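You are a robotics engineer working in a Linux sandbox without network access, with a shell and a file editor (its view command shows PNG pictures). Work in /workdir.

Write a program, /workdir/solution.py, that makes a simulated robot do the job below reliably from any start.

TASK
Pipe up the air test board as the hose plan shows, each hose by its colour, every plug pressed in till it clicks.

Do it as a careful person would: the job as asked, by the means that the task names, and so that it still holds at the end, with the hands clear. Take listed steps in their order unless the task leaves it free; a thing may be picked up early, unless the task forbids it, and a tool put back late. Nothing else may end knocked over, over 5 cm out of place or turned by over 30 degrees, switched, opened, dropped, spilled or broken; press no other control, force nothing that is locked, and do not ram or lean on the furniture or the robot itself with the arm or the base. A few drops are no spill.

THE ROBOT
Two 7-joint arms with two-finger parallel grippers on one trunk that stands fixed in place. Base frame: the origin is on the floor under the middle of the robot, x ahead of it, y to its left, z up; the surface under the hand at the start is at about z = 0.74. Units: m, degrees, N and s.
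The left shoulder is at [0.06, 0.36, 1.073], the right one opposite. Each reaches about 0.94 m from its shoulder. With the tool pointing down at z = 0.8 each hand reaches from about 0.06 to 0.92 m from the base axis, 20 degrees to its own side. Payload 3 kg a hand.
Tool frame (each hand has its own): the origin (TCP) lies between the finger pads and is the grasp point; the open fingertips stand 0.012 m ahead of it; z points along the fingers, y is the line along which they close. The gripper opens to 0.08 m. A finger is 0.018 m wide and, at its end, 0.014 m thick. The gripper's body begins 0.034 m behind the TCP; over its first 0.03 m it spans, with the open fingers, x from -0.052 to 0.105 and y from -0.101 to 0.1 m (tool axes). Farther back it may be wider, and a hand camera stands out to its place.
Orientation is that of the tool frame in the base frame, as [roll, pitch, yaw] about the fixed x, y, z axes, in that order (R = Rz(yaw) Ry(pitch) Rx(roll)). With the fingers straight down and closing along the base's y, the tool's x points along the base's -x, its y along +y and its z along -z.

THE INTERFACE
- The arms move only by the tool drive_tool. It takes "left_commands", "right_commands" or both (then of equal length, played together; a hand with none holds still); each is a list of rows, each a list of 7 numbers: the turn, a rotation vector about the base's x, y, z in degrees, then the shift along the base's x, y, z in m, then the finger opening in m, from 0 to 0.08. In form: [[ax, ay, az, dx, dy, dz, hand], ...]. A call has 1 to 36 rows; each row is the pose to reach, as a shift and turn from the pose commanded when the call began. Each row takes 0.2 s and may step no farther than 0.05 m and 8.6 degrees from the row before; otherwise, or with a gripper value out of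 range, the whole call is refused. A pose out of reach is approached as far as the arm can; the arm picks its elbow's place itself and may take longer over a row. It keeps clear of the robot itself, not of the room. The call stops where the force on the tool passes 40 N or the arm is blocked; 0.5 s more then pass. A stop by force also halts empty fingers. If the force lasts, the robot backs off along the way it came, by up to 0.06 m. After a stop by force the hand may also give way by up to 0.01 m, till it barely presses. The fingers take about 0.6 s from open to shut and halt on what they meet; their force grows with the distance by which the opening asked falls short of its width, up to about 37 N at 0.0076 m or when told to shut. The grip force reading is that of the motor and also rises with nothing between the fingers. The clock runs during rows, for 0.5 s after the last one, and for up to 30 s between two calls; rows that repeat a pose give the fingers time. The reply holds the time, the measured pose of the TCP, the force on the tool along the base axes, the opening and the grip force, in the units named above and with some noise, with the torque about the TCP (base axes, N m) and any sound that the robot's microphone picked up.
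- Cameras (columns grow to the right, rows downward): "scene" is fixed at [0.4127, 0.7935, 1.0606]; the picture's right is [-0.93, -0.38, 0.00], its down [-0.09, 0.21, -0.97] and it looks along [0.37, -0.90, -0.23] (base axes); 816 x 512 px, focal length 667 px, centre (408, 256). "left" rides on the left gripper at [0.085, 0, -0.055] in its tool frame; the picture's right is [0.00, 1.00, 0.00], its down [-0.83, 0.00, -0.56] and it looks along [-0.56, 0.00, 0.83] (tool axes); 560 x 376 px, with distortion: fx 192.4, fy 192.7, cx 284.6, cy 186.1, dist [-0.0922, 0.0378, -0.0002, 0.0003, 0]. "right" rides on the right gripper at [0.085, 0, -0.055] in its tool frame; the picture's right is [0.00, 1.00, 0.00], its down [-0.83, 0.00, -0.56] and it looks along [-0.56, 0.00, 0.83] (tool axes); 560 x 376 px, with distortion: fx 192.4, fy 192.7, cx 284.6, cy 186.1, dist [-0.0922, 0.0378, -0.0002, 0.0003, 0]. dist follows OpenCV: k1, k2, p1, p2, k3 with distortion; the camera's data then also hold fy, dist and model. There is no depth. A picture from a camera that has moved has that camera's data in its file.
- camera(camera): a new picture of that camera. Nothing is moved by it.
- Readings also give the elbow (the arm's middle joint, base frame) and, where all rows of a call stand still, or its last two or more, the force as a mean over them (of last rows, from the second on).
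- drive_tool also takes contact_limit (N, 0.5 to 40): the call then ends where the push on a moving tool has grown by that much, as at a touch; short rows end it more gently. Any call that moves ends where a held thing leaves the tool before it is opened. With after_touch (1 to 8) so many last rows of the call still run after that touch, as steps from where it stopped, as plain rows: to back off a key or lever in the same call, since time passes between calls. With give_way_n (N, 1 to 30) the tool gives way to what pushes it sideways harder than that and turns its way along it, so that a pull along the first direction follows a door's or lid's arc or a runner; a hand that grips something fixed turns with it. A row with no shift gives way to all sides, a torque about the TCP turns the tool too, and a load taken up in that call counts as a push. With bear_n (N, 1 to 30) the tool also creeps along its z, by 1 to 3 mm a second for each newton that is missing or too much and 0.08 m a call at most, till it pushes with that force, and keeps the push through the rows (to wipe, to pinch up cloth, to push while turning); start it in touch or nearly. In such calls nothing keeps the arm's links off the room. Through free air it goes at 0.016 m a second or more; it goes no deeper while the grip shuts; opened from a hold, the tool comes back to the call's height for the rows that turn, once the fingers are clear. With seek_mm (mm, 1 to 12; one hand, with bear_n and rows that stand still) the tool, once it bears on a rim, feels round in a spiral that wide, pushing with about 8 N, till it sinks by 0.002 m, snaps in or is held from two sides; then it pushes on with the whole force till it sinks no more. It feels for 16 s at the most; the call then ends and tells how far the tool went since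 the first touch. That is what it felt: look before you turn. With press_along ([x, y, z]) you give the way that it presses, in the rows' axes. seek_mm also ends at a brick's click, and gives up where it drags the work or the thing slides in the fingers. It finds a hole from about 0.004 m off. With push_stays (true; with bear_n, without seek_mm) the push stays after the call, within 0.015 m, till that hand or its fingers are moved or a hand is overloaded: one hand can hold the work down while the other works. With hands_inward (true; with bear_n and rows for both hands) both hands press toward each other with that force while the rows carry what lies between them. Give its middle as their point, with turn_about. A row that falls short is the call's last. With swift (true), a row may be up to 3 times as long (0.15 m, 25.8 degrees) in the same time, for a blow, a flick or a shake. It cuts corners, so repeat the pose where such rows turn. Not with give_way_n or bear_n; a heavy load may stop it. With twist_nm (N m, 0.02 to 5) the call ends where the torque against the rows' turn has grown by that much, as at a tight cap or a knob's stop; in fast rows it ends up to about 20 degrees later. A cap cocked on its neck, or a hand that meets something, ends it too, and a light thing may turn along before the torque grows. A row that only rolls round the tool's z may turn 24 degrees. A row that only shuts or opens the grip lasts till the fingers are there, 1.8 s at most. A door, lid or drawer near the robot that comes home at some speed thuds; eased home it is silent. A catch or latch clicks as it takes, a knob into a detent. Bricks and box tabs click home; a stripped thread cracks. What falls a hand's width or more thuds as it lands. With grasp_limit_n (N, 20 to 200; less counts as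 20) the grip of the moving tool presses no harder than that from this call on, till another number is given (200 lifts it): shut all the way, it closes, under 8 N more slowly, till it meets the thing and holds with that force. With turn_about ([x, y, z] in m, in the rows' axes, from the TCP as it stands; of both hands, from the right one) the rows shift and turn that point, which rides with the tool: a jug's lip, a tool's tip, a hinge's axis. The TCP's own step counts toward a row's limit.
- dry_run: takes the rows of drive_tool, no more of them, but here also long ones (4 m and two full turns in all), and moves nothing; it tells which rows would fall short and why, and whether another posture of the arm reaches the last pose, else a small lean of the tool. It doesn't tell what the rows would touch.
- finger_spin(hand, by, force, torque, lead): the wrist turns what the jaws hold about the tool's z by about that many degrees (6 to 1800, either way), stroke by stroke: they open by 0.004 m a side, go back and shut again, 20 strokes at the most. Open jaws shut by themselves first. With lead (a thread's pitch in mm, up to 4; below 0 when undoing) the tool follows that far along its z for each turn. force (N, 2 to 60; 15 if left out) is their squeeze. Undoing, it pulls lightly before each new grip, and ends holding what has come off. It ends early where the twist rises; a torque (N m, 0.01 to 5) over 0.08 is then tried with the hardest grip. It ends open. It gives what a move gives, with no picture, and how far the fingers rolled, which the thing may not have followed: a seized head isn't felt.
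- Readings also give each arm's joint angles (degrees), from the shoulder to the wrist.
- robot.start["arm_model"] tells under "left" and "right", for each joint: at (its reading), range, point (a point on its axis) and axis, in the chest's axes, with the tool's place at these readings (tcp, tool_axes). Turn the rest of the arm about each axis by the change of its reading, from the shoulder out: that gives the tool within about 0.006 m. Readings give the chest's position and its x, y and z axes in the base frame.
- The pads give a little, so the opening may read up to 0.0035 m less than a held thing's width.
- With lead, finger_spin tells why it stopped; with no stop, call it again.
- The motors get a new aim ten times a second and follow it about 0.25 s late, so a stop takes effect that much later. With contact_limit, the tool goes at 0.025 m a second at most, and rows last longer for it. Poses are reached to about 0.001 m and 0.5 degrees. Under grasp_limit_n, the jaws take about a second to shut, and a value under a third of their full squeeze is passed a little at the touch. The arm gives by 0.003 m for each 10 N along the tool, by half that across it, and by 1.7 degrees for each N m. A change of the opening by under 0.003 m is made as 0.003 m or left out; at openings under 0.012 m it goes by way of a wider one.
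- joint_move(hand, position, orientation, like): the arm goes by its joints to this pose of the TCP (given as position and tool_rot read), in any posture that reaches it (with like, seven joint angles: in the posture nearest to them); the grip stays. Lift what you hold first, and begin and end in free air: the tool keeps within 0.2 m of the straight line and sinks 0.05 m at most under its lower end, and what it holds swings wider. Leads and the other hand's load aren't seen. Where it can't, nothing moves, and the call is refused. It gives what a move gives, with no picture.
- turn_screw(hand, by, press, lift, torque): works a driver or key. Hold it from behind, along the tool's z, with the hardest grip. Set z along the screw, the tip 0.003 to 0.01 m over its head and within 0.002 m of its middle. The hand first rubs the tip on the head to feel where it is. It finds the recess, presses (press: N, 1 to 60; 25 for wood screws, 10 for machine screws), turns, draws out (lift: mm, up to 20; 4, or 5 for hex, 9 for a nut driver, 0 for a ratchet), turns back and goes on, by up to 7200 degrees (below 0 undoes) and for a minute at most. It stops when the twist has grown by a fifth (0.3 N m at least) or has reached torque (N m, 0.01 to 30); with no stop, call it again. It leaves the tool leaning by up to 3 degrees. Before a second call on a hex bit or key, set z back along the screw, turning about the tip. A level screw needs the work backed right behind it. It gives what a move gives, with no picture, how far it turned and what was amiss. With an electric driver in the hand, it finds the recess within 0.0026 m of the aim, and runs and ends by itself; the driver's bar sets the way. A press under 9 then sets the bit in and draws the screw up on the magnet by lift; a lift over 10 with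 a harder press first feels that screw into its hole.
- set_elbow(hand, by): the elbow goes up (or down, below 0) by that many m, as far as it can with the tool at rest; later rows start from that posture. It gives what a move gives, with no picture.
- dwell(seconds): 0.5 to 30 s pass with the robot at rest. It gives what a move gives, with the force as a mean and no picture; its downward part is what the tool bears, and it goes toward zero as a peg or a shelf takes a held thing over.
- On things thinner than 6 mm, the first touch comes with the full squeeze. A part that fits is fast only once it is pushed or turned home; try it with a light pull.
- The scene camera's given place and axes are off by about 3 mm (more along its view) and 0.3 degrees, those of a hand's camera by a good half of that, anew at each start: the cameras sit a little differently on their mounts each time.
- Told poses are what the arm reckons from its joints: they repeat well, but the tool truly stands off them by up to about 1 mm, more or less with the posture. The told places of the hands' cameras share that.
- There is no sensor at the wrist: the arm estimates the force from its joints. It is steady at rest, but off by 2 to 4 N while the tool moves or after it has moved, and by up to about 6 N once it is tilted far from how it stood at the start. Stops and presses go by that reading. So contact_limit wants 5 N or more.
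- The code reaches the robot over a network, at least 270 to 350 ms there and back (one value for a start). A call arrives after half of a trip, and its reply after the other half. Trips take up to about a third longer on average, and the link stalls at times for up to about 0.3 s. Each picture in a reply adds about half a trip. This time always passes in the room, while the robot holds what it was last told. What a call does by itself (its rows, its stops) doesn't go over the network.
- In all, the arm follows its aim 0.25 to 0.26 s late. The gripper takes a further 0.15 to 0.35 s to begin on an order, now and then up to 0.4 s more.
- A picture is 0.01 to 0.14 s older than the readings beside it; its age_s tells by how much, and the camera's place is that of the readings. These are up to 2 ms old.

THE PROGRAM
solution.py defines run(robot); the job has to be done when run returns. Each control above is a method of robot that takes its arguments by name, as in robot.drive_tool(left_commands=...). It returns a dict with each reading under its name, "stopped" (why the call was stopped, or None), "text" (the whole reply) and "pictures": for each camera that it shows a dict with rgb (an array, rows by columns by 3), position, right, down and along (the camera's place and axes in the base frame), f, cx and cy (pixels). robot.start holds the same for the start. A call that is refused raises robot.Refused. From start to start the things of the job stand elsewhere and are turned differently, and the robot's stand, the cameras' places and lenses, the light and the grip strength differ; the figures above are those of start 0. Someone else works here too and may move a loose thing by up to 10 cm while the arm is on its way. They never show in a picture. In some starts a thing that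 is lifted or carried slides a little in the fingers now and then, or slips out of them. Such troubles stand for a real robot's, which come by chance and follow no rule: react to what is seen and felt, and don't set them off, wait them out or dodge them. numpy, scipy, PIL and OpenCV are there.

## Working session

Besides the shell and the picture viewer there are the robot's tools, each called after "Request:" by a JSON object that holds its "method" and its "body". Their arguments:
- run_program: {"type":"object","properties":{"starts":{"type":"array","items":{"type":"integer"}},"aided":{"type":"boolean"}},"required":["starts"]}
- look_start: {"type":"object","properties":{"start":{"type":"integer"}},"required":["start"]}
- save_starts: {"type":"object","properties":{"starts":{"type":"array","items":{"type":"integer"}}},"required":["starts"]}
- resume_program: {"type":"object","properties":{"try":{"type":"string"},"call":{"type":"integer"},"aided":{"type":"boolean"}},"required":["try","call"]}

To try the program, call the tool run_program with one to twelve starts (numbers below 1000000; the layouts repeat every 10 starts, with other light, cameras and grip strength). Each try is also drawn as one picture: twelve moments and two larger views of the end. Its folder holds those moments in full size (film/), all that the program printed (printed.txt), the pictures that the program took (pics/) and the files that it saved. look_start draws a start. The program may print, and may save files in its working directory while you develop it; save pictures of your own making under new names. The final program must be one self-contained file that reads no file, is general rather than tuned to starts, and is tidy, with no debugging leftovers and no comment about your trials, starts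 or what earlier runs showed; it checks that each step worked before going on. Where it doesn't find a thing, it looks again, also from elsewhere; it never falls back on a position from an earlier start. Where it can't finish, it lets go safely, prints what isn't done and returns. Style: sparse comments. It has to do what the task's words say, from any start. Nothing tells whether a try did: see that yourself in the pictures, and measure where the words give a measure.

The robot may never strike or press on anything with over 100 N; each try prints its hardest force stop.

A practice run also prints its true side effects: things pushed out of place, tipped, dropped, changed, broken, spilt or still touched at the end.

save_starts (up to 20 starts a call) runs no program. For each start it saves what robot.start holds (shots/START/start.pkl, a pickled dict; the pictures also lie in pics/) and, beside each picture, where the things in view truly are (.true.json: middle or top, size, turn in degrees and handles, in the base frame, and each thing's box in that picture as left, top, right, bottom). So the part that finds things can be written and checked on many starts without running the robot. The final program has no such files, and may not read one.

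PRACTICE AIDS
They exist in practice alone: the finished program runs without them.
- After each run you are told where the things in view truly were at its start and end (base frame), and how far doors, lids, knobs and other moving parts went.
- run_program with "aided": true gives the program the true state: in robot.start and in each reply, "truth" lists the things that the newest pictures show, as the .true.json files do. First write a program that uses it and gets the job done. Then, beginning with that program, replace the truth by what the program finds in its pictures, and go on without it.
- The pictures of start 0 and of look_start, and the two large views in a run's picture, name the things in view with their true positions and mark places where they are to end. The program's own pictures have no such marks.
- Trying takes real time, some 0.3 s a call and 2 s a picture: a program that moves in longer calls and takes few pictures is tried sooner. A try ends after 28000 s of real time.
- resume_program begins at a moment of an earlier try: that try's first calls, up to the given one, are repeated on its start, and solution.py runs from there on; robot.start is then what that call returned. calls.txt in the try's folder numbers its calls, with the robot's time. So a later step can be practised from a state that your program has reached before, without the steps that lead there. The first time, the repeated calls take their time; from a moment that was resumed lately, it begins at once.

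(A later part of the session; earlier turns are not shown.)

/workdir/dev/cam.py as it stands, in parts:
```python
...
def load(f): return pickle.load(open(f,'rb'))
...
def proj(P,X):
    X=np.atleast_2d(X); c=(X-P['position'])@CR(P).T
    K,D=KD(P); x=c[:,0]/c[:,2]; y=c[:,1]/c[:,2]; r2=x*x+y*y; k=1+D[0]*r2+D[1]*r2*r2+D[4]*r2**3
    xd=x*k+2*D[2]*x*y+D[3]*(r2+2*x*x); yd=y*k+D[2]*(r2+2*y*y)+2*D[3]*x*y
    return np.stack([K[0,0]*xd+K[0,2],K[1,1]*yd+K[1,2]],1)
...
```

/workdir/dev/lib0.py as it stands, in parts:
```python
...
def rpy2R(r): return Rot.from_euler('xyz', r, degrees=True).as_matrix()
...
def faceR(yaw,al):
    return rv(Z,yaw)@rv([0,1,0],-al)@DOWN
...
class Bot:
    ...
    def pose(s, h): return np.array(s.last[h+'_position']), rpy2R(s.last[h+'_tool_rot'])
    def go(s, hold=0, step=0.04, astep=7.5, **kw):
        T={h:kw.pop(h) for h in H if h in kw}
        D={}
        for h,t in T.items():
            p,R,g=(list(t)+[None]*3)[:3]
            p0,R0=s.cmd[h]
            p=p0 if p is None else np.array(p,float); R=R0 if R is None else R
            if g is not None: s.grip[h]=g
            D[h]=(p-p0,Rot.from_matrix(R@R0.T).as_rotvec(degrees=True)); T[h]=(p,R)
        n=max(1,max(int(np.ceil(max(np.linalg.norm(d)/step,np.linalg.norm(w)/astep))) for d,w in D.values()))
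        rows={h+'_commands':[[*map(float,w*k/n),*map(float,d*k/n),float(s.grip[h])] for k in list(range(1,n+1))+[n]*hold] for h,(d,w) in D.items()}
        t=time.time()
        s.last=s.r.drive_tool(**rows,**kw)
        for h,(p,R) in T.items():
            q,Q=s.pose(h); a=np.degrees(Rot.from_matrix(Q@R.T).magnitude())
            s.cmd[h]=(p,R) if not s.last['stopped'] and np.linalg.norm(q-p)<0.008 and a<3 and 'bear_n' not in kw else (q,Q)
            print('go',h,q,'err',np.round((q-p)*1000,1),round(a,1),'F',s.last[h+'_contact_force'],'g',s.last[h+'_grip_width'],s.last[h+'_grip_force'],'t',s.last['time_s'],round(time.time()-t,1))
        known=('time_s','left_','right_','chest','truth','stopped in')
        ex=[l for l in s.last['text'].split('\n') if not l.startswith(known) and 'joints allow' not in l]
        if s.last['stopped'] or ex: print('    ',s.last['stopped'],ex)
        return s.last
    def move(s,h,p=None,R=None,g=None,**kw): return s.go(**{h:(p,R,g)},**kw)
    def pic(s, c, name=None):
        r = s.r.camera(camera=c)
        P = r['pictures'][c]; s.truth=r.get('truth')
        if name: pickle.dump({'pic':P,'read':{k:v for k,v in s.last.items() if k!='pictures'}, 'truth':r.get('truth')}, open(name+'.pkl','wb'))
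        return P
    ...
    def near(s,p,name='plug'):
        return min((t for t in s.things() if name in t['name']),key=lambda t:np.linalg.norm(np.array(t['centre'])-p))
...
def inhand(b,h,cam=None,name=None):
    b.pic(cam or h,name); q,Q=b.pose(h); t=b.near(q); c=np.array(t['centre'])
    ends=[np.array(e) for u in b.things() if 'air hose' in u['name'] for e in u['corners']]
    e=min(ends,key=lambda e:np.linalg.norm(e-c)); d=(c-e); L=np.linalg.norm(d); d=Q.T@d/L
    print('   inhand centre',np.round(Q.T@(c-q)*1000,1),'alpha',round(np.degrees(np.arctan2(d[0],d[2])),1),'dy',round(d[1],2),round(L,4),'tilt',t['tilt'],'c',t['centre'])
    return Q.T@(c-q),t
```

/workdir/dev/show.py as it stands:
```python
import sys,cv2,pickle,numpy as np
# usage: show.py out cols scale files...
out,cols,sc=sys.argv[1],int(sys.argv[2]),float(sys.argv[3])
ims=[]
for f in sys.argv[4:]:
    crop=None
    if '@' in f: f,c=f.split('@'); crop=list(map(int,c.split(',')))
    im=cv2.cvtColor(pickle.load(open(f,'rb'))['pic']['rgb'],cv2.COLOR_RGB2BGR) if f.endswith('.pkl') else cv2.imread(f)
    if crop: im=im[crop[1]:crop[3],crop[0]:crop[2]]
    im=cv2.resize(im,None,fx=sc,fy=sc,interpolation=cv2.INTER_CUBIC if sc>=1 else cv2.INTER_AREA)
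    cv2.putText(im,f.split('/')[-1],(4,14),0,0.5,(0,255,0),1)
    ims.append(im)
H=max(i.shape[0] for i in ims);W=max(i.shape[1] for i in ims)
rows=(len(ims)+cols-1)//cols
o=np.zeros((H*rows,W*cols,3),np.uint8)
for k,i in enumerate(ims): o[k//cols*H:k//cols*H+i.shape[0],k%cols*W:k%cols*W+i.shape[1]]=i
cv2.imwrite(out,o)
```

View /workdir/start0/pics/000_scene.png

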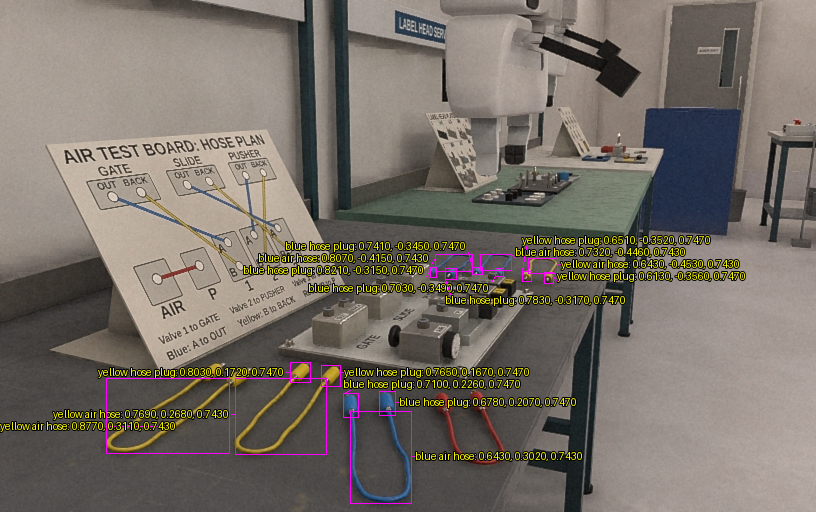

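```bash
cd /workdir; ls runs/003_start0 runs/005_start0 runs/006_start0 runs/007_start0 runs/008_start0; python3 dev/show.py v/a.png 3 1 runs/003_start0/a0.pkl runs/003_start0/a2.pkl runs/003_start0/a4.pkl runs/003_start0/a7.pkl runs/005_start0/p1.pkl runs/005_start0/p4.pkl runs/006_start0/r1.pkl runs/006_start0/l1.pkl runs/006_start0/l4.pkl
```

```text
runs/003_start0:
a0.pkl
a1.pkl
a2.pkl
a3.pkl
a4.pkl
a5.pkl
a6.pkl
a7.pkl
a8.pkl
calls.txt
film
film.png
pics
printed.txt
s0.pkl
solution.py

runs/005_start0:
calls.txt
film
film.png
p0.pkl
p1.pkl
p2.pkl
p3.pkl
p4.pkl
p6.pkl
pics
printed.txt
r0.pkl
r1.pkl
r2.pkl
r3.pkl
s4.pkl
s5.pkl
solution.py

runs/006_start0:
calls.txt
film
film.png
l1.pkl
l2.pkl
l3.pkl
l4.pkl
p3.pkl
pics
printed.txt
r0.pkl
r1.pkl
r2.pkl
r3.pkl
s1.pkl
s2.pkl
s3.pkl
solution.py

runs/007_start0:
calls.txt
film
film.png
pics
printed.txt
s1.pkl
solution.py
v1.pkl
v2.pkl
v3.pkl
v4.pkl
v5.pkl
v6.pkl
v7.pkl
v8.pkl

runs/008_start0:
calls.txt
film
film.png
pics
printed.txt
solution.py
w0.pkl
w1.pkl
w2.pkl
```

View /workdir/v/a.png

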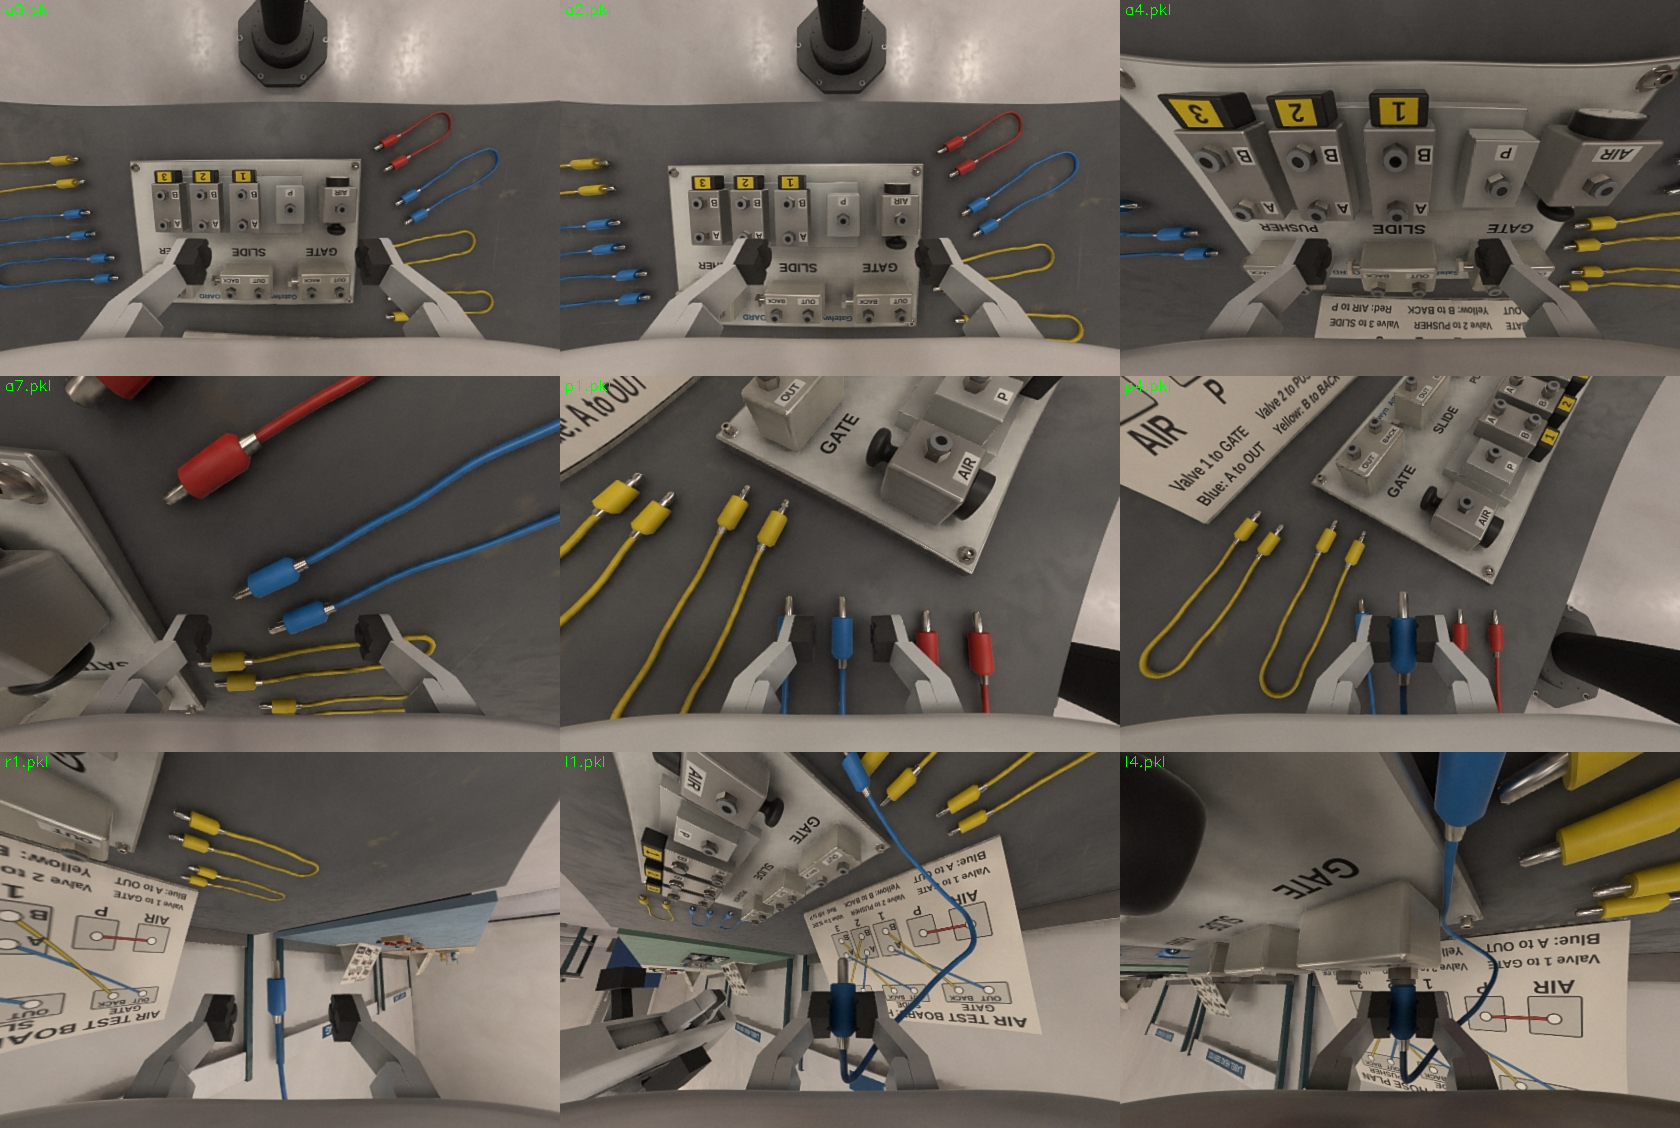

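```bash
cd /workdir; cat dev/m4.py; echo ------; cat dev/m5.py; echo -----; cat dev/m6.py; echo ----; cut -c1-170 runs/006_start0/calls.txt | tail -50; echo; cut -c1-170 runs/008_start0/calls.txt | tail -32
```

```text
def run(robot):
    b = Bot(robot)
    c=np.array([0.678,0.207,0.747]); d=np.array([0.515,-0.857,0]); A=41; al=np.radians(A)
    R=toolR(d*np.cos(al)-Z*np.sin(al),Z)
    p=c-d*0.008+Z*0.009
    b.go(left=(p+Z*0.1,R,0.028),right=([0.55,-0.1,0.98],faceR(45,47),0.05))
    b.move('left',p+Z*0.02,R)
    b.move('left',p,R,step=0.007)
    b.move('left',g=0.0); b.pic('left','p3')
    b.move('left',p+Z*0.33,R)
    b.move('left',[0.65,0.22,1.17],faceR(-45,A),hold=5)
    b.pic('right','r0'); t=b.near([0.68,0.2,0.9]); print(t); print(b.near([0.65,0.22,1.17]))
    c2=np.array(t['centre']); R2=faceR(45,47); f=rv(Z,45)@np.array([1,0,0.])
    p2=c2+Z*0.006-f*0.005
    b.move('right',p2-f*0.06,R2); b.pic('right','r1'); print(b.near(c2))
    b.move('right',p2,R2,step=0.015); b.pic('right','r2'); print(b.near(c2))
    b.move('right',g=0.0); b.pic('right','r3'); t=b.near(c2); print(t)
    q,Q=b.pose('right'); tip2=Q.T@(np.array(t['centre'])-Z*0.0235-q)
    b.pic('scene','s1')
    b.go(left=([0.74,0.16,0.95],),right=([0.72,-0.04,0.95],))
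    b.pic('left','l1'); t=b.near([0.74,0.16,0.95]); print(t)
    q,Q=b.pose('left'); tip1=Q.T@(np.array(t['centre'])-Z*0.0235-q)
    print('tips',tip1,tip2)
    P=np.array([*PORT['GO'],0.798]); R1=faceR(-30,A)
    b.go(left=(P+Z*0.05-R1@tip1,R1),right=([0.74,-0.10,0.93],faceR(60,47)))
    b.pic('left','l2'); b.pic('scene','s2')
    b.move('left',P+Z*0.004-R1@tip1,step=0.015); b.pic('left','l3'); print(b.near(P))
    for k in range(1,11):
        r=b.move('left',P+Z*(0.004-0.0025*k)-R1@tip1,hold=1)
        if r['left_contact_force'][2]>28: break
    b.pic('left','l4'); print(b.near(P)); b.pic('scene','s3')
------
def run(robot):
    b = Bot(robot)
    p,R=b.pose('left')
    b.move('left',p+Z*0.08)
    R=rv(Z,90)@DOWN
    print(R)
    tip=np.array([0.0139,0,0.0294])
    T=np.array([0.68,0.102+0.0025+0.004,0.7875-0.004])-R@tip
    b.move('left',T+Z*0.02,R); inhand(b,'left')
    b.move('left',T,step=0.01)
    for k in range(1,7):
        b.move('left',T+[0,-0.0035*k,0.0005*k]); inhand(b,'left',name=f'v{k}')
    b.move('left',T+[0,0,0.03]); inhand(b,'left',name='v7')
    b.pic('scene','s1')
    t=time.time()
    r=robot.joint_move(hand='left',position=[0.65,0.22,1.17],orientation=list(R2rpy(faceR(-20,15))),like=[3,-7,6,123,0,45,0])
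    print(r['text'][:900],time.time()-t); b.last=r; inhand(b,'left',name='v8')
-----
def run(robot):
    b = Bot(robot)
    tip=np.array([-0.0072,0,0.0138])+0.0235*np.array([0.135,0,0.99])
    R=faceR(0,7.7)
    P=np.array([0.8127,0.085,0.7965])
    b.move('left',[0.78,0.2,1.1],R)
    b.move('left',P+Z*0.05-R@tip,R); b.pic('left','w0')
    b.move('left',P+Z*0.02-R@tip,R); b.pic('left','w1')
    for dx,dy in ((0,0),(0,1.5),(0,3),(0,-1.5),(0,-3),(1.5,0),(3,0),(-1.5,0),(-3,0)):
        o=np.array([dx,dy,0])/1000
        b.move('left',P+o+Z*0.004-R@tip,R,hold=1); q0=b.pose('left')[0]; f0=np.array(b.last['left_contact_force'])
        b.move('left',P+o-Z*0.0045-R@tip,R,step=0.003,hold=2); q=b.pose('left')[0]
        print('RES',dx,dy,'start',np.round((q0+R@tip-P)*1000,1),'end',np.round((q+R@tip-P)*1000,1),np.round(b.last['left_contact_force']-f0,1))
        b.move('left',P+o+Z*0.004-R@tip,R)
    inhand(b,'left',name='w2')
----
1 4.1 s drive_tool
2 5.4 s drive_tool
3 6.9 s drive_tool
4 8.3 s drive_tool
5 8.7 s camera
6 11.6 s drive_tool
7 18.0 s drive_tool
8 18.4 s camera
9 21.4 s drive_tool
10 21.8 s camera
11 23.4 s drive_tool
12 23.8 s camera
13 25.8 s drive_tool
14 26.2 s camera
15 26.7 s camera
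16 29.5 s drive_tool
17 29.9 s camera
18 31.6 s drive_tool
19 31.9 s camera
20 32.5 s camera
21 34.3 s drive_tool
22 34.7 s camera
23 36.1 s drive_tool
24 37.4 s drive_tool
25 38.7 s drive_tool
26 40.0 s drive_tool
27 41.2 s drive_tool
28 42.5 s drive_tool
29 43.8 s drive_tool
30 45.2 s drive_tool
31 46.5 s drive_tool
32 47.8 s drive_tool
33 48.1 s camera
34 48.7 s camera

28 35.1 s drive_tool
29 35.4 s camera
30 36.7 s drive_tool
31 37.0 s camera
32 38.5 s drive_tool
33 40.4 s drive_tool
34 41.4 s drive_tool
35 42.7 s drive_tool
36 44.6 s drive_tool
37 45.8 s drive_tool
38 47.1 s drive_tool
39 48.9 s drive_tool
40 50.2 s drive_tool
41 51.4 s drive_tool
42 53.3 s drive_tool
43 54.4 s drive_tool
44 55.7 s drive_tool
45 57.5 s drive_tool
46 58.6 s drive_tool
47 59.9 s drive_tool
48 61.7 s drive_tool
49 62.8 s drive_tool
50 64.1 s drive_tool
51 65.9 s drive_tool
52 67.0 s drive_tool
53 68.3 s drive_tool
54 70.2 s drive_tool
55 71.2 s drive_tool
56 72.5 s drive_tool
57 74.4 s drive_tool
58 75.5 s drive_tool
59 75.8 s camera
```

```bash
cd /workdir; cut -c1-220 runs/006_start0/printed.txt | tail -40; echo; cut -c1-220 runs/008_start0/printed.txt | tail -40
```

```text
go left [0.6742 0.2147 0.8558] err [ 0.3  0.8 -0.2] 0.3 F [3.0, 0.1, 0.4] g 0.0282 0.1 t 4.1 2.9
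go right [ 0.55 -0.1   0.98] err [0. 0. 0.] 0.3 F [-0.5, -0.7, -1.5] g 0.0499 0.2 t 4.1 2.9
go left [0.6743 0.2144 0.7766] err [0.4 0.5 0.6] 0.1 F [2.5, 0.1, 0.4] g 0.0282 0.1 t 5.4 0.9
go left [0.6739 0.2134 0.7564] err [ 0.  -0.5  0.4] 0.1 F [2.9, -1.4, 0.3] g 0.0282 0.1 t 6.9 1.7
go left [0.6737 0.2134 0.7563] err [-0.2 -0.5  0.3] 0.0 F [2.8, -1.4, 0.4] g 0.0128 36.6 t 8.3 1.4
go left [0.6736 0.2142 1.0862] err [-0.3  0.3  0.2] 0.0 F [2.4, -0.3, 0.0] g 0.0125 37.2 t 11.6 5.1
go left [0.6497 0.2196 1.1705] err [-0.3 -0.4  0.5] 0.3 F [3.0, 0.7, 0.4] g 0.0125 37.6 t 18.0 11.9
{'name': 'blue hose plug', 'centre': [0.708, 0.222, 0.906], 'size': [0.014, 0.014, 0.047], 'yaw': 29.0, 'tilt': 1, 'foot_top_z': [0.882, 0.93]}
{'name': 'blue hose plug', 'centre': [0.656, 0.213, 1.162], 'size': [0.014, 0.014, 0.047], 'yaw': 139.0, 'tilt': 0, 'foot_top_z': [1.139, 1.186]}
go right [0.6618 0.1758 0.9116] err [-0.2 -0.2 -0.4] 0.2 F [-0.8, 0.1, -0.9] g 0.0499 0.1 t 21.4 6.5
{'name': 'blue hose plug', 'centre': [0.703, 0.21, 0.904], 'size': [0.014, 0.014, 0.047], 'yaw': 27.0, 'tilt': 3, 'foot_top_z': [0.88, 0.928]}
go right [0.6654 0.1795 0.9122] err [-39.1 -39.    0.2] 0.7 F [0.0, -0.6, -1.8] g 0.0499 0.1 t 23.4 2.5
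     None ['right hand out of reach, approached as far as the arm can: row 1 (row 1: joint 6 at its end (1 is at the shoulder); short by 0.01 m and 0.0 degrees)']
{'name': 'blue hose plug', 'centre': [0.703, 0.21, 0.904], 'size': [0.014, 0.014, 0.047], 'yaw': 27.0, 'tilt': 3, 'foot_top_z': [0.88, 0.928]}
go right [0.6651 0.1795 0.9119] err [-0.3  0.  -0.3] 0.0 F [0.0, -0.2, -1.6] g 0.0 26.1 t 25.8 2.0
{'name': 'blue hose plug', 'centre': [0.703, 0.21, 0.904], 'size': [0.014, 0.014, 0.047], 'yaw': 27.0, 'tilt': 3, 'foot_top_z': [0.88, 0.928]}
go left [0.74   0.1606 0.9498] err [ 0.   0.6 -0.2] 0.4 F [2.5, -0.9, 1.1] g 0.0125 37.0 t 29.5 5.2
go right [ 0.7195 -0.0406  0.9502] err [-0.5 -0.6  0.2] 0.1 F [0.2, -0.3, -1.6] g 0.0 25.6 t 29.5 5.2
{'name': 'blue hose plug', 'centre': [0.746, 0.154, 0.942], 'size': [0.014, 0.014, 0.047], 'yaw': 139.0, 'tilt': 0, 'foot_top_z': [0.918, 0.965]}
tips [ 0.01386498 -0.00034784  0.02944302] [-0.00932658 -0.00523259  0.05690567]
go left [0.8044 0.0908 0.8798] err [-0.1  1.1  0.5] 0.2 F [1.7, 0.9, 0.7] g 0.0125 36.5 t 31.6 3.3
go right [ 0.732  -0.0802  0.9356] err [-8.  19.8  5.6] 4.9 F [-1.9, -1.4, 0.5] g 0.0 25.4 t 31.6 3.3
     None ['right hand out of reach, approached as far as the arm can: row 3 (row 3: joint 6, 7 at its end (1 is at the shoulder); short by 0.021 m and 5.0 degrees)']
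go left [0.8051 0.0898 0.8337] err [0.6 0.1 0.4] 0.3 F [1.9, 0.5, 1.2] g 0.0125 36.8 t 34.3 3.2
{'name': 'blue hose plug', 'centre': [0.812, 0.085, 0.825], 'size': [0.014, 0.014, 0.047], 'yaw': 153.0, 'tilt': 0, 'foot_top_z': [0.802, 0.849]}
go left [0.8047 0.0901 0.8313] err [0.2 0.4 0.5] 0.3 F [1.8, 0.3, 0.9] g 0.0125 37.2 t 36.1 1.8
go left [0.8048 0.0899 0.8285] err [0.3 0.2 0.2] 0.3 F [2.0, 0.2, 1.1] g 0.0125 36.8 t 37.4 1.7
go left [0.8049 0.0903 0.8271] err [0.4 0.6 1.3] 0.2 F [2.4, 0.8, 2.7] g 0.0125 37.0 t 38.7 2.1
go left [0.8049 0.0903 0.8262] err [0.4 0.6 2.9] 0.4 F [4.2, 1.1, 5.1] g 0.0125 37.1 t 40.0 2.5
go left [0.8048 0.0902 0.8253] err [0.3 0.5 4.5] 0.5 F [3.1, 0.9, 8.3] g 0.0125 37.6 t 41.2 2.2
go left [0.8049 0.0904 0.8219] err [0.4 0.7 3.6] 0.5 F [3.3, 0.8, 5.8] g 0.0125 37.1 t 42.5 2.1
go left [0.8048 0.0904 0.8216] err [0.3 0.7 5.8] 0.6 F [2.0, 0.7, 9.5] g 0.0125 37.1 t 43.8 1.7
go left [0.805  0.0905 0.8209] err [0.5 0.8 7.6] 0.5 F [2.2, 1.2, 12.3] g 0.0125 36.7 t 45.2 2.5
go left [0.805  0.0905 0.8204] err [0.5 0.8 9.6] 0.5 F [-0.1, 1.5, 15.4] g 0.0125 36.8 t 46.5 1.6
go left [0.8057 0.0899 0.8147] err [1.2 0.2 6.4] 0.6 F [-1.9, 3.2, 25.4] g 0.0125 37.2 t 47.8 2.0
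     None ['heard: snap']
{'name': 'blue hose plug', 'centre': [0.813, 0.085, 0.808], 'size': [0.014, 0.014, 0.047], 'yaw': 154.0, 'tilt': 3, 'foot_top_z': [0.784, 0.832]}

go left [0.7798 0.1999 1.0995] err [-0.2 -0.1 -0.5] 0.4 F [1.0, 0.0, 0.2] g 0.0131 37.2 t 32.8 3.4
go left [0.8037 0.0844 0.883 ] err [-0.  -0.6  0.3] 0.5 F [-0.4, -0.6, 1.9] g 0.0131 36.9 t 35.1 4.3
go left [0.8038 0.0842 0.8544] err [ 0.1 -0.8  1.7] 0.6 F [0.8, -0.5, 2.6] g 0.0131 37.3 t 36.7 2.4
go left [0.8033 0.0846 0.8364] err [-0.4 -0.4 -0.3] 0.4 F [0.7, -0.3, 1.4] g 0.0131 37.1 t 38.5 2.4
go left [0.8038 0.0847 0.833 ] err [ 0.1 -0.3  4.8] 0.5 F [-3.7, 2.1, 9.8] g 0.0131 36.2 t 40.4 2.8
RES 0 0 start [-0.4 -0.4  3.7] end [ 0.1 -0.3  0.3] [-4.4  2.4  8.4]
go left [0.8033 0.0849 0.8356] err [-0.4 -0.1 -1.1] 0.4 F [0.6, 0.4, 1.6] g 0.0131 36.8 t 41.4 1.5
go left [0.8035 0.0866 0.8356] err [-0.2  0.1 -1.1] 0.4 F [0.7, 0.1, 2.1] g 0.0131 36.7 t 42.7 3.0
go left [0.8034 0.0861 0.8307] err [-0.3 -0.4  2.5] 0.5 F [-1.6, 1.0, 6.5] g 0.0131 37.0 t 44.6 2.7
RES 0 1.5 start [-0.2  1.6  2.9] end [-0.3  1.1 -2. ] [-2.3  0.9  4.4]
go left [0.8032 0.0862 0.8363] err [-0.5 -0.3 -0.4] 0.4 F [1.2, -0.3, 1.3] g 0.0131 36.5 t 45.8 1.8
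go left [0.8034 0.0878 0.8362] err [-0.3 -0.2 -0.5] 0.4 F [1.8, 0.1, 1.7] g 0.0131 37.3 t 47.1 2.0
go left [0.8032 0.0865 0.8306] err [-0.5 -1.5  2.4] 0.7 F [0.7, -0.5, 5.4] g 0.0131 37.1 t 48.9 4.1
RES 0 3 start [-0.3  2.8  3.5] end [-0.5  1.5 -2.1] [-1.1 -0.6  3.7]
go left [0.8037 0.088  0.8365] err [-0.  -0.  -0.2] 0.5 F [1.7, -0.4, 0.9] g 0.0131 37.0 t 50.2 1.8
go left [0.8035 0.0829 0.8364] err [-0.2 -0.6 -0.3] 0.4 F [2.1, -0.3, 0.8] g 0.0131 36.7 t 51.4 2.3
go left [0.8041 0.0831 0.8343] err [ 0.4 -0.4  6.1] 0.6 F [-2.0, 1.6, 9.9] g 0.0131 36.9 t 53.3 2.6
RES 0 -1.5 start [-0.2 -2.1  3.7] end [ 0.4 -1.9  1.6] [-4.1  1.9  9.1]
go left [0.8027 0.0834 0.8358] err [-1.  -0.1 -0.9] 0.4 F [1.6, -0.1, 0.1] g 0.0131 36.7 t 54.4 2.1
go left [0.8034 0.0817 0.8359] err [-0.3 -0.3 -0.8] 0.4 F [1.4, 0.6, 0.6] g 0.0131 37.2 t 55.7 2.0
go left [0.8039 0.0817 0.8342] err [ 0.2 -0.3  6. ] 0.6 F [-2.7, 2.1, 9.8] g 0.0131 37.8 t 57.5 2.7
RES 0 -3 start [-0.3 -3.3  3.2] end [ 0.2 -3.3  1.5] [-4.1  1.5  9.2]
go left [0.8038 0.0821 0.8364] err [ 0.1  0.1 -0.3] 0.4 F [0.7, 0.2, 0.0] g 0.0131 37.2 t 58.6 1.5
go left [0.8046 0.0846 0.836 ] err [-0.6 -0.4 -0.7] 0.4 F [0.9, -0.2, 0.0] g 0.0131 36.9 t 59.9 2.5
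go left [0.8048 0.0848 0.8328] err [-0.4 -0.2  4.6] 0.5 F [-3.2, 2.7, 9.0] g 0.0131 37.1 t 61.7 2.4
RES 1.5 0 start [ 0.9 -0.4  3.3] end [ 1.1 -0.2  0.1] [-4.1  2.9  9. ]
go left [0.8046 0.0849 0.8355] err [-0.6 -0.1 -1.2] 0.4 F [0.7, 1.1, 0.4] g 0.0131 36.9 t 62.8 1.6
go left [0.8064 0.0851 0.8362] err [-0.3  0.1 -0.5] 0.4 F [0.7, 0.8, 0.5] g 0.0131 37.2 t 64.1 2.0
go left [0.8062 0.0852 0.8332] err [-0.5  0.2  5. ] 0.5 F [-3.4, 2.3, 9.3] g 0.0131 36.8 t 65.9 3.1
RES 3 0 start [2.7 0.1 3.5] end [2.5 0.2 0.5] [-4.1  1.5  8.8]
go left [0.8063 0.0849 0.8363] err [-0.4 -0.1 -0.4] 0.4 F [0.8, 0.8, 1.1] g 0.0131 36.8 t 67.0 1.7
go left [0.802  0.0845 0.8361] err [-0.2 -0.5 -0.6] 0.4 F [0.4, 0.5, 0.5] g 0.0131 36.7 t 68.3 2.0
go left [0.8034 0.0857 0.8325] err [1.2 0.7 4.3] 0.9 F [2.2, 1.7, 7.7] g 0.0131 36.8 t 70.2 2.7
RES -1.5 0 start [-1.7 -0.5  3.4] end [-0.3  0.7 -0.2] [1.8 1.2 7.2]
go left [0.8015 0.085  0.8358] err [-0.7  0.  -0.9] 0.5 F [0.9, 0.1, 0.4] g 0.0131 37.6 t 71.2 2.2
go left [0.8003 0.0844 0.8362] err [-0.4 -0.6 -0.5] 0.4 F [1.1, 0.5, 0.7] g 0.0131 37.2 t 72.5 1.9
go left [0.8006 0.0845 0.8342] err [-0.1 -0.5  6. ] 0.6 F [-2.5, 2.1, 10.5] g 0.0131 37.0 t 74.4 2.3
RES -3 0 start [-3.4 -0.6  3.5] end [-3.1 -0.5  1.5] [-3.6  1.6  9.8]
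go left [0.8004 0.0847 0.8362] err [-0.3 -0.3 -0.5] 0.4 F [0.9, -0.1, 0.3] g 0.0131 37.5 t 75.5 1.6
   inhand centre [-6.7 -0.7 14.3] alpha 10.7 dy -0.0 0.022 tilt 3 c [0.809, 0.084, 0.823]
```

```bash
cd /workdir; cat > dev/m7.py <<'EOF'
def run(robot):
    b = Bot(robot)
    P=np.array([0.8124,0.0852,0.798]); R=faceR(-30,41); tip=np.array([0.0139,0,0.0294])
    for k,(dx,dy,F) in enumerate(((0,0,10),(2.5,0,10),(-3.5,0,10),(0,3.5,10),(2.5,-2.5,25))):
        o=np.array([dx,dy,0])/1000
        b.move('left',P+o+Z*0.002-R@tip,R,hold=1); t0=b.last['time_s']; t=time.time()
        r=robot.drive_tool(left_commands=[[0,0,0,0,0,0,0.0]]*3,bear_n=F,seek_mm=5,press_along=[0,0,-1]); b.last=r; b.cmd['left']=b.pose('left')
        q,Q=b.pose('left')
        print('RES',dx,dy,np.round((q+Q@tip-P)*1000,1),r['left_contact_force'],round(r['time_s']-t0,1),round(time.time()-t,1),r['stopped'],r.get('heard'),[l for l in r['text'].split('\n') if not l.startswith(('time_s','left_','right_','chest','truth'))])
        if F<20: b.move('left',q+Z*0.015); inhand(b,'left')
    inhand(b,'left')
    for dz in (0.008,0.004,0.004,0.004):
        b.move('left',b.cmd['left'][0]+Z*dz,hold=2)
    inhand(b,'left')
EOF
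cat dev/lib0.py dev/m7.py > solution.py
```

```text
(no output)
```

Request:
{"method": "resume_program", "body": {"try": "runs/006_start0", "call": 22, "aided": true}}

```text
start 0: the program ran to its end; ended at 86 s after 24 calls; force stops 0; side effects: ab blue1 a is still touched; picture: runs/009_start0/film.png
truly, at the start (base frame, m): blue air hose middle [0.643, 0.302, 0.743]; blue hose plug middle [0.678, 0.207, 0.747], turned 31.0 degrees; blue hose plug middle [0.71, 0.226, 0.747], turned -150.0 degrees; blue air hose middle [0.732, -0.446, 0.743]; blue hose plug middle [0.703, -0.349, 0.747], turned 6.0 degrees; blue hose plug middle [0.741, -0.345, 0.747], turned -175.0 degrees; blue air hose middle [0.807, -0.415, 0.743]; blue hose plug middle [0.783, -0.317, 0.747], turned 3.0 degrees; blue hose plug middle [0.821, -0.315, 0.747], turned -178.0 degrees; yellow air hose middle [0.643, -0.453, 0.743]; yellow hose plug middle [0.613, -0.356, 0.747], turned -179.0 degrees; yellow hose plug middle [0.651, -0.352, 0.747], turned -176.0 degrees; yellow air hose middle [0.769, 0.268, 0.743]; yellow hose plug middle [0.765, 0.167, 0.747], turned 10.0 degrees; yellow hose plug middle [0.803, 0.172, 0.747], turned -173.0 degrees; yellow air hose middle [0.877, 0.311, 0.743]
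truly, at the end (base frame, m): blue air hose middle [0.852, 0.108, 0.799]; blue hose plug middle [0.815, 0.084, 0.834], turned 158.0 degrees; blue hose plug middle [0.75, 0.139, 0.749], turned -122.0 degrees; blue air hose middle [0.732, -0.446, 0.743]; blue hose plug middle [0.703, -0.349, 0.747], turned 6.0 degrees; blue hose plug middle [0.741, -0.345, 0.747], turned -175.0 degrees; blue air hose middle [0.807, -0.415, 0.743]; blue hose plug middle [0.783, -0.317, 0.747], turned 3.0 degrees; blue hose plug middle [0.821, -0.315, 0.747], turned -178.0 degrees; yellow air hose middle [0.643, -0.453, 0.743]; yellow hose plug middle [0.613, -0.356, 0.747], turned -179.0 degrees; yellow hose plug middle [0.651, -0.352, 0.747], turned -176.0 degrees; yellow air hose middle [0.769, 0.268, 0.743]; yellow hose plug middle [0.765, 0.167, 0.747], turned 9.0 degrees; yellow hose plug middle [0.803, 0.172, 0.747], turned -173.0 degrees; yellow air hose middle [0.877, 0.311, 0.743]
1 -7.5] [2.7, 1.1, 2.5] 7.7 16.0 stopped in row 3 (left hand): it sank and bears again, or is held from two sides; the commanded pose is now the measured one None ["left joints allow a turn about the tool's z of: [250.0, -200.0]", 'the left tool went since the first touch: [0.0048, 0.0005, -0.0078]', 'stopped in row 3 (left hand): it sank and bears again, or is held from two sides; the commanded pose is now the measured one']
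go left [0.8059 0.0895 0.8359] err [-0.4 -0.2 -0.6] 0.2 F [3.6, 0.8, 1.3] g 0.0128 36.8 t 64.0 2.6
   inhand centre [-1.5 -0.4 10.8] alpha -99.6 dy -0.16 0.099 tilt 4 c [0.813, 0.085, 0.829]
go left [0.8054 0.0926 0.8313] err [ 0.6 -0.5 -0. ] 0.2 F [3.6, -0.4, 1.9] g 0.0128 36.5 t 65.8 2.6
RES 0 3.5 [ 1.2 10.1 -9.6] [1.6, 0.2, 2.7] 5.6 11.3 stopped in row 3 (left hand): it sank and bears again, or is held from two sides; the commanded pose is now the measured one None ["left joints allow a turn about the tool's z of: [240.0, -190.0]", 'the left tool went since the first touch: [0.0009, 0.0054, -0.0093]', 'stopped in row 3 (left hand): it sank and bears again, or is held from two sides; the commanded pose is now the measured one']
go left [0.8058 0.0993 0.8341] err [ 0.1 -0.1 -0.6] 0.1 F [2.7, -0.4, 0.5] g 0.0128 37.5 t 72.6 3.3
   inhand centre [-1.6 -0.2 10.9] alpha -102.2 dy -0.07 0.0926 tilt 7 c [0.813, 0.095, 0.827]
go left [0.808  0.0868 0.8307] err [ 0.7 -0.3 -0.6] 0.3 F [3.0, 0.4, 1.3] g 0.0128 37.1 t 74.5 2.8
RES 2.5 -2.5 [ 3.  -0.8 -7.6] [2.3, 1.1, 1.4] 4.0 9.0 stopped in row 3 (left hand): it sank and bears again, or is held from two sides; the commanded pose is now the measured one None ["left joints allow a turn about the tool's z of: [250.0, -190.0]", 'the left tool went since the first touch: [-0.0011, 0.0019, -0.0067]', 'stopped in row 3 (left hand): it sank and bears again, or is held from two sides; the commanded pose is now the measured one']
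   inhand centre [-0.8 -0.  10.8] alpha -93.1 dy -0.18 0.0876 tilt 7 c [0.814, 0.085, 0.814]
go left [0.8072 0.0889 0.8289] err [ 0.   0.1 -0.6] 0.1 F [4.0, -0.1, 1.1] g 0.0128 37.4 t 80.5 3.1
go left [0.8079 0.0892 0.8327] err [ 0.7  0.4 -0.8] 0.1 F [3.3, -0.4, 1.5] g 0.0128 37.2 t 82.0 2.7
go left [0.8081 0.0886 0.8369] err [ 0.9 -0.2 -0.6] 0.1 F [3.0, 0.3, 1.3] g 0.0128 37.1 t 83.4 2.5
go left [0.8083 0.0886 0.8412] err [ 1.1 -0.2 -0.3] 0.1 F [3.3, 0.3, 0.9] g 0.0128 37.1 t 84.9 2.6
   inhand centre [-1.2 -0.7 10.8] alpha -100.8 dy -0.15 0.1042 tilt 7 c [0.815, 0.084, 0.834]
```

```bash
cd /workdir; cut -c1-420 runs/009_start0/printed.txt | grep -E "RES|inhand"
```

```text
RES 0 0 [ 0.8  0.9 -8.4] [2.1, 0.2, 1.8] 9.1 18.3 stopped in row 3 (left hand): it sank and bears again, or is held from two sides; the commanded pose is now the measured one None ["left joints allow a turn about the tool's z of: [240.0, -190.0]", 'the left tool went since the first touch: [0.0008, 0.0003, -0.0051]', 'stopped in row 3 (left hand): it sank and bears again, or is held from two sides; the commanded pose
   inhand centre [-2.1 -0.3 11.5] alpha -100.5 dy -0.17 0.0975 tilt 2 c [0.813, 0.086, 0.827]
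RES 2.5 0 [ 1.4  0.5 -7.3] [2.6, -1.1, 3.8] 4.2 8.8 stopped in row 3 (left hand): it sank and bears again, or is held from two sides; the commanded pose is now the measured one None ["left joints allow a turn about the tool's z of: [240.0, -190.0]", 'the left tool went since the first touch: [-0.0016, 0.0005, -0.0067]', 'stopped in row 3 (left hand): it sank and bears again, or is held from two sides; the commanded p
   inhand centre [-1.6  0.2 10.8] alpha -100.7 dy -0.16 0.099 tilt 3 c [0.813, 0.086, 0.829]
RES -3.5 0 [ 2.5 -0.1 -7.5] [2.7, 1.1, 2.5] 7.7 16.0 stopped in row 3 (left hand): it sank and bears again, or is held from two sides; the commanded pose is now the measured one None ["left joints allow a turn about the tool's z of: [250.0, -200.0]", 'the left tool went since the first touch: [0.0048, 0.0005, -0.0078]', 'stopped in row 3 (left hand): it sank and bears again, or is held from two sides; the commanded p
   inhand centre [-1.5 -0.4 10.8] alpha -99.6 dy -0.16 0.099 tilt 4 c [0.813, 0.085, 0.829]
RES 0 3.5 [ 1.2 10.1 -9.6] [1.6, 0.2, 2.7] 5.6 11.3 stopped in row 3 (left hand): it sank and bears again, or is held from two sides; the commanded pose is now the measured one None ["left joints allow a turn about the tool's z of: [240.0, -190.0]", 'the left tool went since the first touch: [0.0009, 0.0054, -0.0093]', 'stopped in row 3 (left hand): it sank and bears again, or is held from two sides; the commanded po
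   inhand centre [-1.6 -0.2 10.9] alpha -102.2 dy -0.07 0.0926 tilt 7 c [0.813, 0.095, 0.827]
RES 2.5 -2.5 [ 3.  -0.8 -7.6] [2.3, 1.1, 1.4] 4.0 9.0 stopped in row 3 (left hand): it sank and bears again, or is held from two sides; the commanded pose is now the measured one None ["left joints allow a turn about the tool's z of: [250.0, -190.0]", 'the left tool went since the first touch: [-0.0011, 0.0019, -0.0067]', 'stopped in row 3 (left hand): it sank and bears again, or is held from two sides; the commanded
   inhand centre [-0.8 -0.  10.8] alpha -93.1 dy -0.18 0.0876 tilt 7 c [0.814, 0.085, 0.814]
   inhand centre [-1.2 -0.7 10.8] alpha -100.8 dy -0.15 0.1042 tilt 7 c [0.815, 0.084, 0.834]
```

```bash
cd /workdir; cat > dev/m8.py <<'EOF'
def run(robot):
    b = Bot(robot)
    for dz in (0.008,0.004,0.003,0.003,0.003,0.003,0.003,0.003,0.003):
        r=b.move('left',b.cmd['left'][0]+Z*dz,hold=1)
        b.pic('left'); t=b.near(b.pose('left')[0]); print('   ',t['centre'],t['tilt'])
        if t['centre'][2]>0.815 or r['left_contact_force'][2]<-30: break
    inhand(b,'left')
EOF
sed -i 's/np.linalg.norm(q-p)<0.008/np.linalg.norm(q-p)<0.03/' dev/lib0.py; cat dev/lib0.py dev/m8.py > solution.py
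```

```text
(no output)
```

Request:
{"method": "resume_program", "body": {"try": "runs/006_start0", "call": 32, "aided": true}}

```text
start 0: the program ran to its end; ended at 63 s after 17 calls; force stops 0; side effects: ab blue1 a is still touched; picture: runs/010_start0/film.png
truly, at the start (base frame, m): blue air hose middle [0.643, 0.302, 0.743]; blue hose plug middle [0.678, 0.207, 0.747], turned 31.0 degrees; blue hose plug middle [0.71, 0.226, 0.747], turned -150.0 degrees; blue air hose middle [0.732, -0.446, 0.743]; blue hose plug middle [0.703, -0.349, 0.747], turned 6.0 degrees; blue hose plug middle [0.741, -0.345, 0.747], turned -175.0 degrees; blue air hose middle [0.807, -0.415, 0.743]; blue hose plug middle [0.783, -0.317, 0.747], turned 3.0 degrees; blue hose plug middle [0.821, -0.315, 0.747], turned -178.0 degrees; yellow air hose middle [0.643, -0.453, 0.743]; yellow hose plug middle [0.613, -0.356, 0.747], turned -179.0 degrees; yellow hose plug middle [0.651, -0.352, 0.747], turned -176.0 degrees; yellow air hose middle [0.769, 0.268, 0.743]; yellow hose plug middle [0.765, 0.167, 0.747], turned 10.0 degrees; yellow hose plug middle [0.803, 0.172, 0.747], turned -173.0 degrees; yellow air hose middle [0.877, 0.311, 0.743]
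truly, at the end (base frame, m): blue air hose middle [0.85, 0.106, 0.794]; blue hose plug middle [0.812, 0.084, 0.822], turned 154.0 degrees; blue hose plug middle [0.75, 0.14, 0.749], turned -125.0 degrees; blue air hose middle [0.732, -0.446, 0.743]; blue hose plug middle [0.703, -0.349, 0.747], turned 6.0 degrees; blue hose plug middle [0.741, -0.345, 0.747], turned -175.0 degrees; blue air hose middle [0.807, -0.415, 0.743]; blue hose plug middle [0.783, -0.317, 0.747], turned 3.0 degrees; blue hose plug middle [0.821, -0.315, 0.747], turned -178.0 degrees; yellow air hose middle [0.643, -0.453, 0.743]; yellow hose plug middle [0.613, -0.356, 0.747], turned -179.0 degrees; yellow hose plug middle [0.651, -0.352, 0.747], turned -176.0 degrees; yellow air hose middle [0.769, 0.268, 0.743]; yellow hose plug middle [0.765, 0.167, 0.747], turned 9.0 degrees; yellow hose plug middle [0.803, 0.172, 0.747], turned -173.0 degrees; yellow air hose middle [0.877, 0.311, 0.743]
go left [0.8057 0.0899 0.8147] err [ 0.  0. -8.] 0.3 F [3.1, 2.3, 13.3] g 0.0125 37.4 t 49.0 1.6
    [0.813, 0.085, 0.808] 3
go left [0.8057 0.0899 0.8148] err [  0.    0.  -11.9] 0.5 F [5.0, 0.9, 7.2] g 0.0125 36.9 t 50.9 1.9
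    [0.813, 0.086, 0.808] 3
go left [0.8057 0.09   0.8148] err [  0.    0.1 -14.9] 0.7 F [6.8, 0.3, 2.7] g 0.0125 36.8 t 52.8 1.7
    [0.813, 0.086, 0.808] 3
go left [0.8056 0.09   0.8149] err [ -0.1   0.1 -17.8] 1.0 F [9.0, 0.5, -1.9] g 0.0125 36.5 t 54.6 1.7
    [0.813, 0.086, 0.808] 3
go left [0.8053 0.0901 0.8149] err [ -0.4   0.2 -20.8] 1.2 F [10.4, 0.4, -6.4] g 0.0125 36.2 t 56.4 1.9
    [0.812, 0.086, 0.808] 2
go left [0.805  0.09   0.8153] err [ -0.7   0.1 -23.4] 1.4 F [10.2, 1.6, -10.6] g 0.0125 36.6 t 58.3 2.4
    [0.812, 0.086, 0.808] 1
go left [0.805  0.0902 0.8182] err [ -0.7   0.3 -23.5] 1.5 F [8.7, 1.7, -11.6] g 0.0125 37.0 t 60.1 2.0
    [0.812, 0.086, 0.811] 1
go left [0.8042 0.0888 0.8287] err [ -1.5  -1.1 -16. ] 1.3 F [2.9, 1.5, 0.3] g 0.0125 36.8 t 61.9 2.1
     None ['heard: pop']
    [0.812, 0.084, 0.822] 1
   inhand centre [-2.5 -0.2 11.1] alpha -98.4 dy -0.2 0.0942 tilt 1 c [0.812, 0.084, 0.822]
```

```bash
cd /workdir; ls runs/006_start0/pics | head -8; cat runs/006_start0/pics/$(ls runs/006_start0/pics | grep json | head -1); echo; python3 - <<'EOF'
import sys; sys.path.insert(0,'dev')
from cam import *
from lib0 import rpy2R
tiles=[]
for f in ('runs/005_start0/p1.pkl','runs/006_start0/l1.pkl'):
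    D=load(f); P=D['pic']; r=D['read']; p=np.array(r['left_position']); R=rpy2R(r['left_tool_rot']); print(r['left_grip_width'],{k:v for k,v in P.items() if k!='rgb'})
    ys=np.arange(-0.08,0.08,0.0002); zs=np.arange(0.05,-0.04,-0.0002)
    Y,Zz=np.meshgrid(ys,zs); X=np.c_[np.full(Y.size,0.009),Y.ravel(),Zz.ravel()]@R.T+p
    uv=proj(P,X).reshape(*Y.shape,2).astype(np.float32); im=cv2.remap(P['rgb'],uv[...,0],uv[...,1],cv2.INTER_CUBIC)
    im[::50]=im[::50]//2+100; im[:,::50]=im[:,::50]//2+100; tiles.append(im)
cv2.imwrite('v/a.png',np.hstack(tiles)[...,::-1])
st=load('shots/0/start.pkl'); print(st.keys()); print(st['text'][:1500]); print(st['arm_model']['right'])
EOF
```

```text
000_left.json
000_left.png
000_right.json
000_right.png
000_scene.json
000_scene.png
006_left.json
006_left.png
{"position": [0.4715, 0.2224, 1.066], "right": [-0.0011, 1.0, -0.0004], "down": [0.8272, 0.0011, 0.562], "along": [0.562, 0.0003, -0.8272], "f": 192.4, "cx": 284.6, "cy": 186.1, "fy": 192.7, "dist": [-0.0922, 0.0378, -0.0002, 0.0003, 0], "model": "radial", "age_s": 0.044}
0.0294 {'position': array([0.6845, 0.1937, 0.8869]), 'right': array([-0.857 , -0.5154,  0.0016]), 'down': array([-0.501 ,  0.8322, -0.2375]), 'along': array([ 0.121 , -0.2044, -0.9714]), 'f': 192.4, 'cx': 284.6, 'cy': 186.1, 'fy': 192.7, 'dist': array([-0.0922,  0.0378, -0.0002,  0.0003,  0.    ]), 'model': 'radial', 'age_s': 0.021}
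0.0125 {'position': array([0.6679, 0.2307, 0.9354]), 'right': array([ 0.7043,  0.7099, -0.0047]), 'down': array([ 0.1843, -0.1763,  0.9669]), 'along': array([ 0.6856, -0.6818, -0.2551]), 'f': 192.4, 'cx': 284.6, 'cy': 186.1, 'fy': 192.7, 'dist': array([-0.0922,  0.0378, -0.0002,  0.0003,  0.    ]), 'model': 'radial', 'age_s': 0.028}
dict_keys(['stopped', 'text', 'time_s', 'left_position', 'left_tool_rot', 'left_contact_force', 'left_moment', 'left_grip_width', 'left_grip_force', 'left_joint angles', 'left_elbow', 'right_position', 'right_tool_rot', 'right_contact_force', 'right_moment', 'right_grip_width', 'right_grip_force', 'right_joint angles', 'right_elbow', 'chest position', 'chest axes', 'pictures', 'arm_model'])
time_s: 0.0
left_position: [0.5571, 0.2227, 1.0114]
left_tool_rot: [180.0, 0.0, 180.0]
left_contact_force: [0.0, 0.0, 0.0]
left_moment: [0.0, 0.0, 0.0]
left_grip_width: 0.08
left_grip_force: 0.1
left_joint angles: [10.6, -1.4, 4.8, 129.6, 0.1, 51.8, 15.4]
left_elbow: [0.132, 0.34, 1.3911]
right_position: [0.6136, -0.2196, 1.0571]
right_tool_rot: [-179.9, 0.0, 180.0]
right_contact_force: [0.0, 0.0, 0.0]
right_moment: [0.0, 0.0, 0.0]
right_grip_width: 0.08
right_grip_force: 0.0
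right_joint angles: [9.1, 4.7, 5.3, 114.8, -0.6, 60.5, 14.6]
right_elbow: [0.1652, -0.335, 1.381]
chest position: [-0.0, -0.0001, 1.073]
chest axes: [[1.0, 0.0, 0.0], [0.0, 1.0, 0.0], [0.0, 0.0, 1.0]]
{'at': [9.1, 4.69, 5.26, 114.79, -0.56, 60.52, 14.61], 'range': [[-164.0, 164.0], [-99.0, 99.0], [-164.0, 164.0], [6.0, 174.0], [-164.0, 164.0], [-33.0, 179.0], [-209.0, 119.0]], 'point': [[0.06, -0.36, 0.0], [0.06, -0.36, 0.0], [0.0855, -0.3559, 0.3149], [0.1652, -0.3355, 0.3082], [0.5282, -0.2417, 0.1912], [0.5282, -0.2417, 0.1912], [0.6134, -0.2196, 0.0842]], 'axis': [[0.0, 0.0, 1.0], [-0.1582, 0.9874, 0.0], [0.0808, 0.0129, 0.9966], [-0.2478, 0.9688, 0.0075], [0.8426, 0.2193, -0.4919], [-0.2525, 0.9676, -0.001], [0.0005, -0.0009, -1.0]], 'slides': [False, False, False, False, False, False, False], 'tcp': [0.6134, -0.2197, -0.0158], 'tool_axes': [[-1.0, -0.0003, -0.0005], [-0.0003, 1.0, -0.0009], [0.0005, -0.0009, -1.0]]}
```

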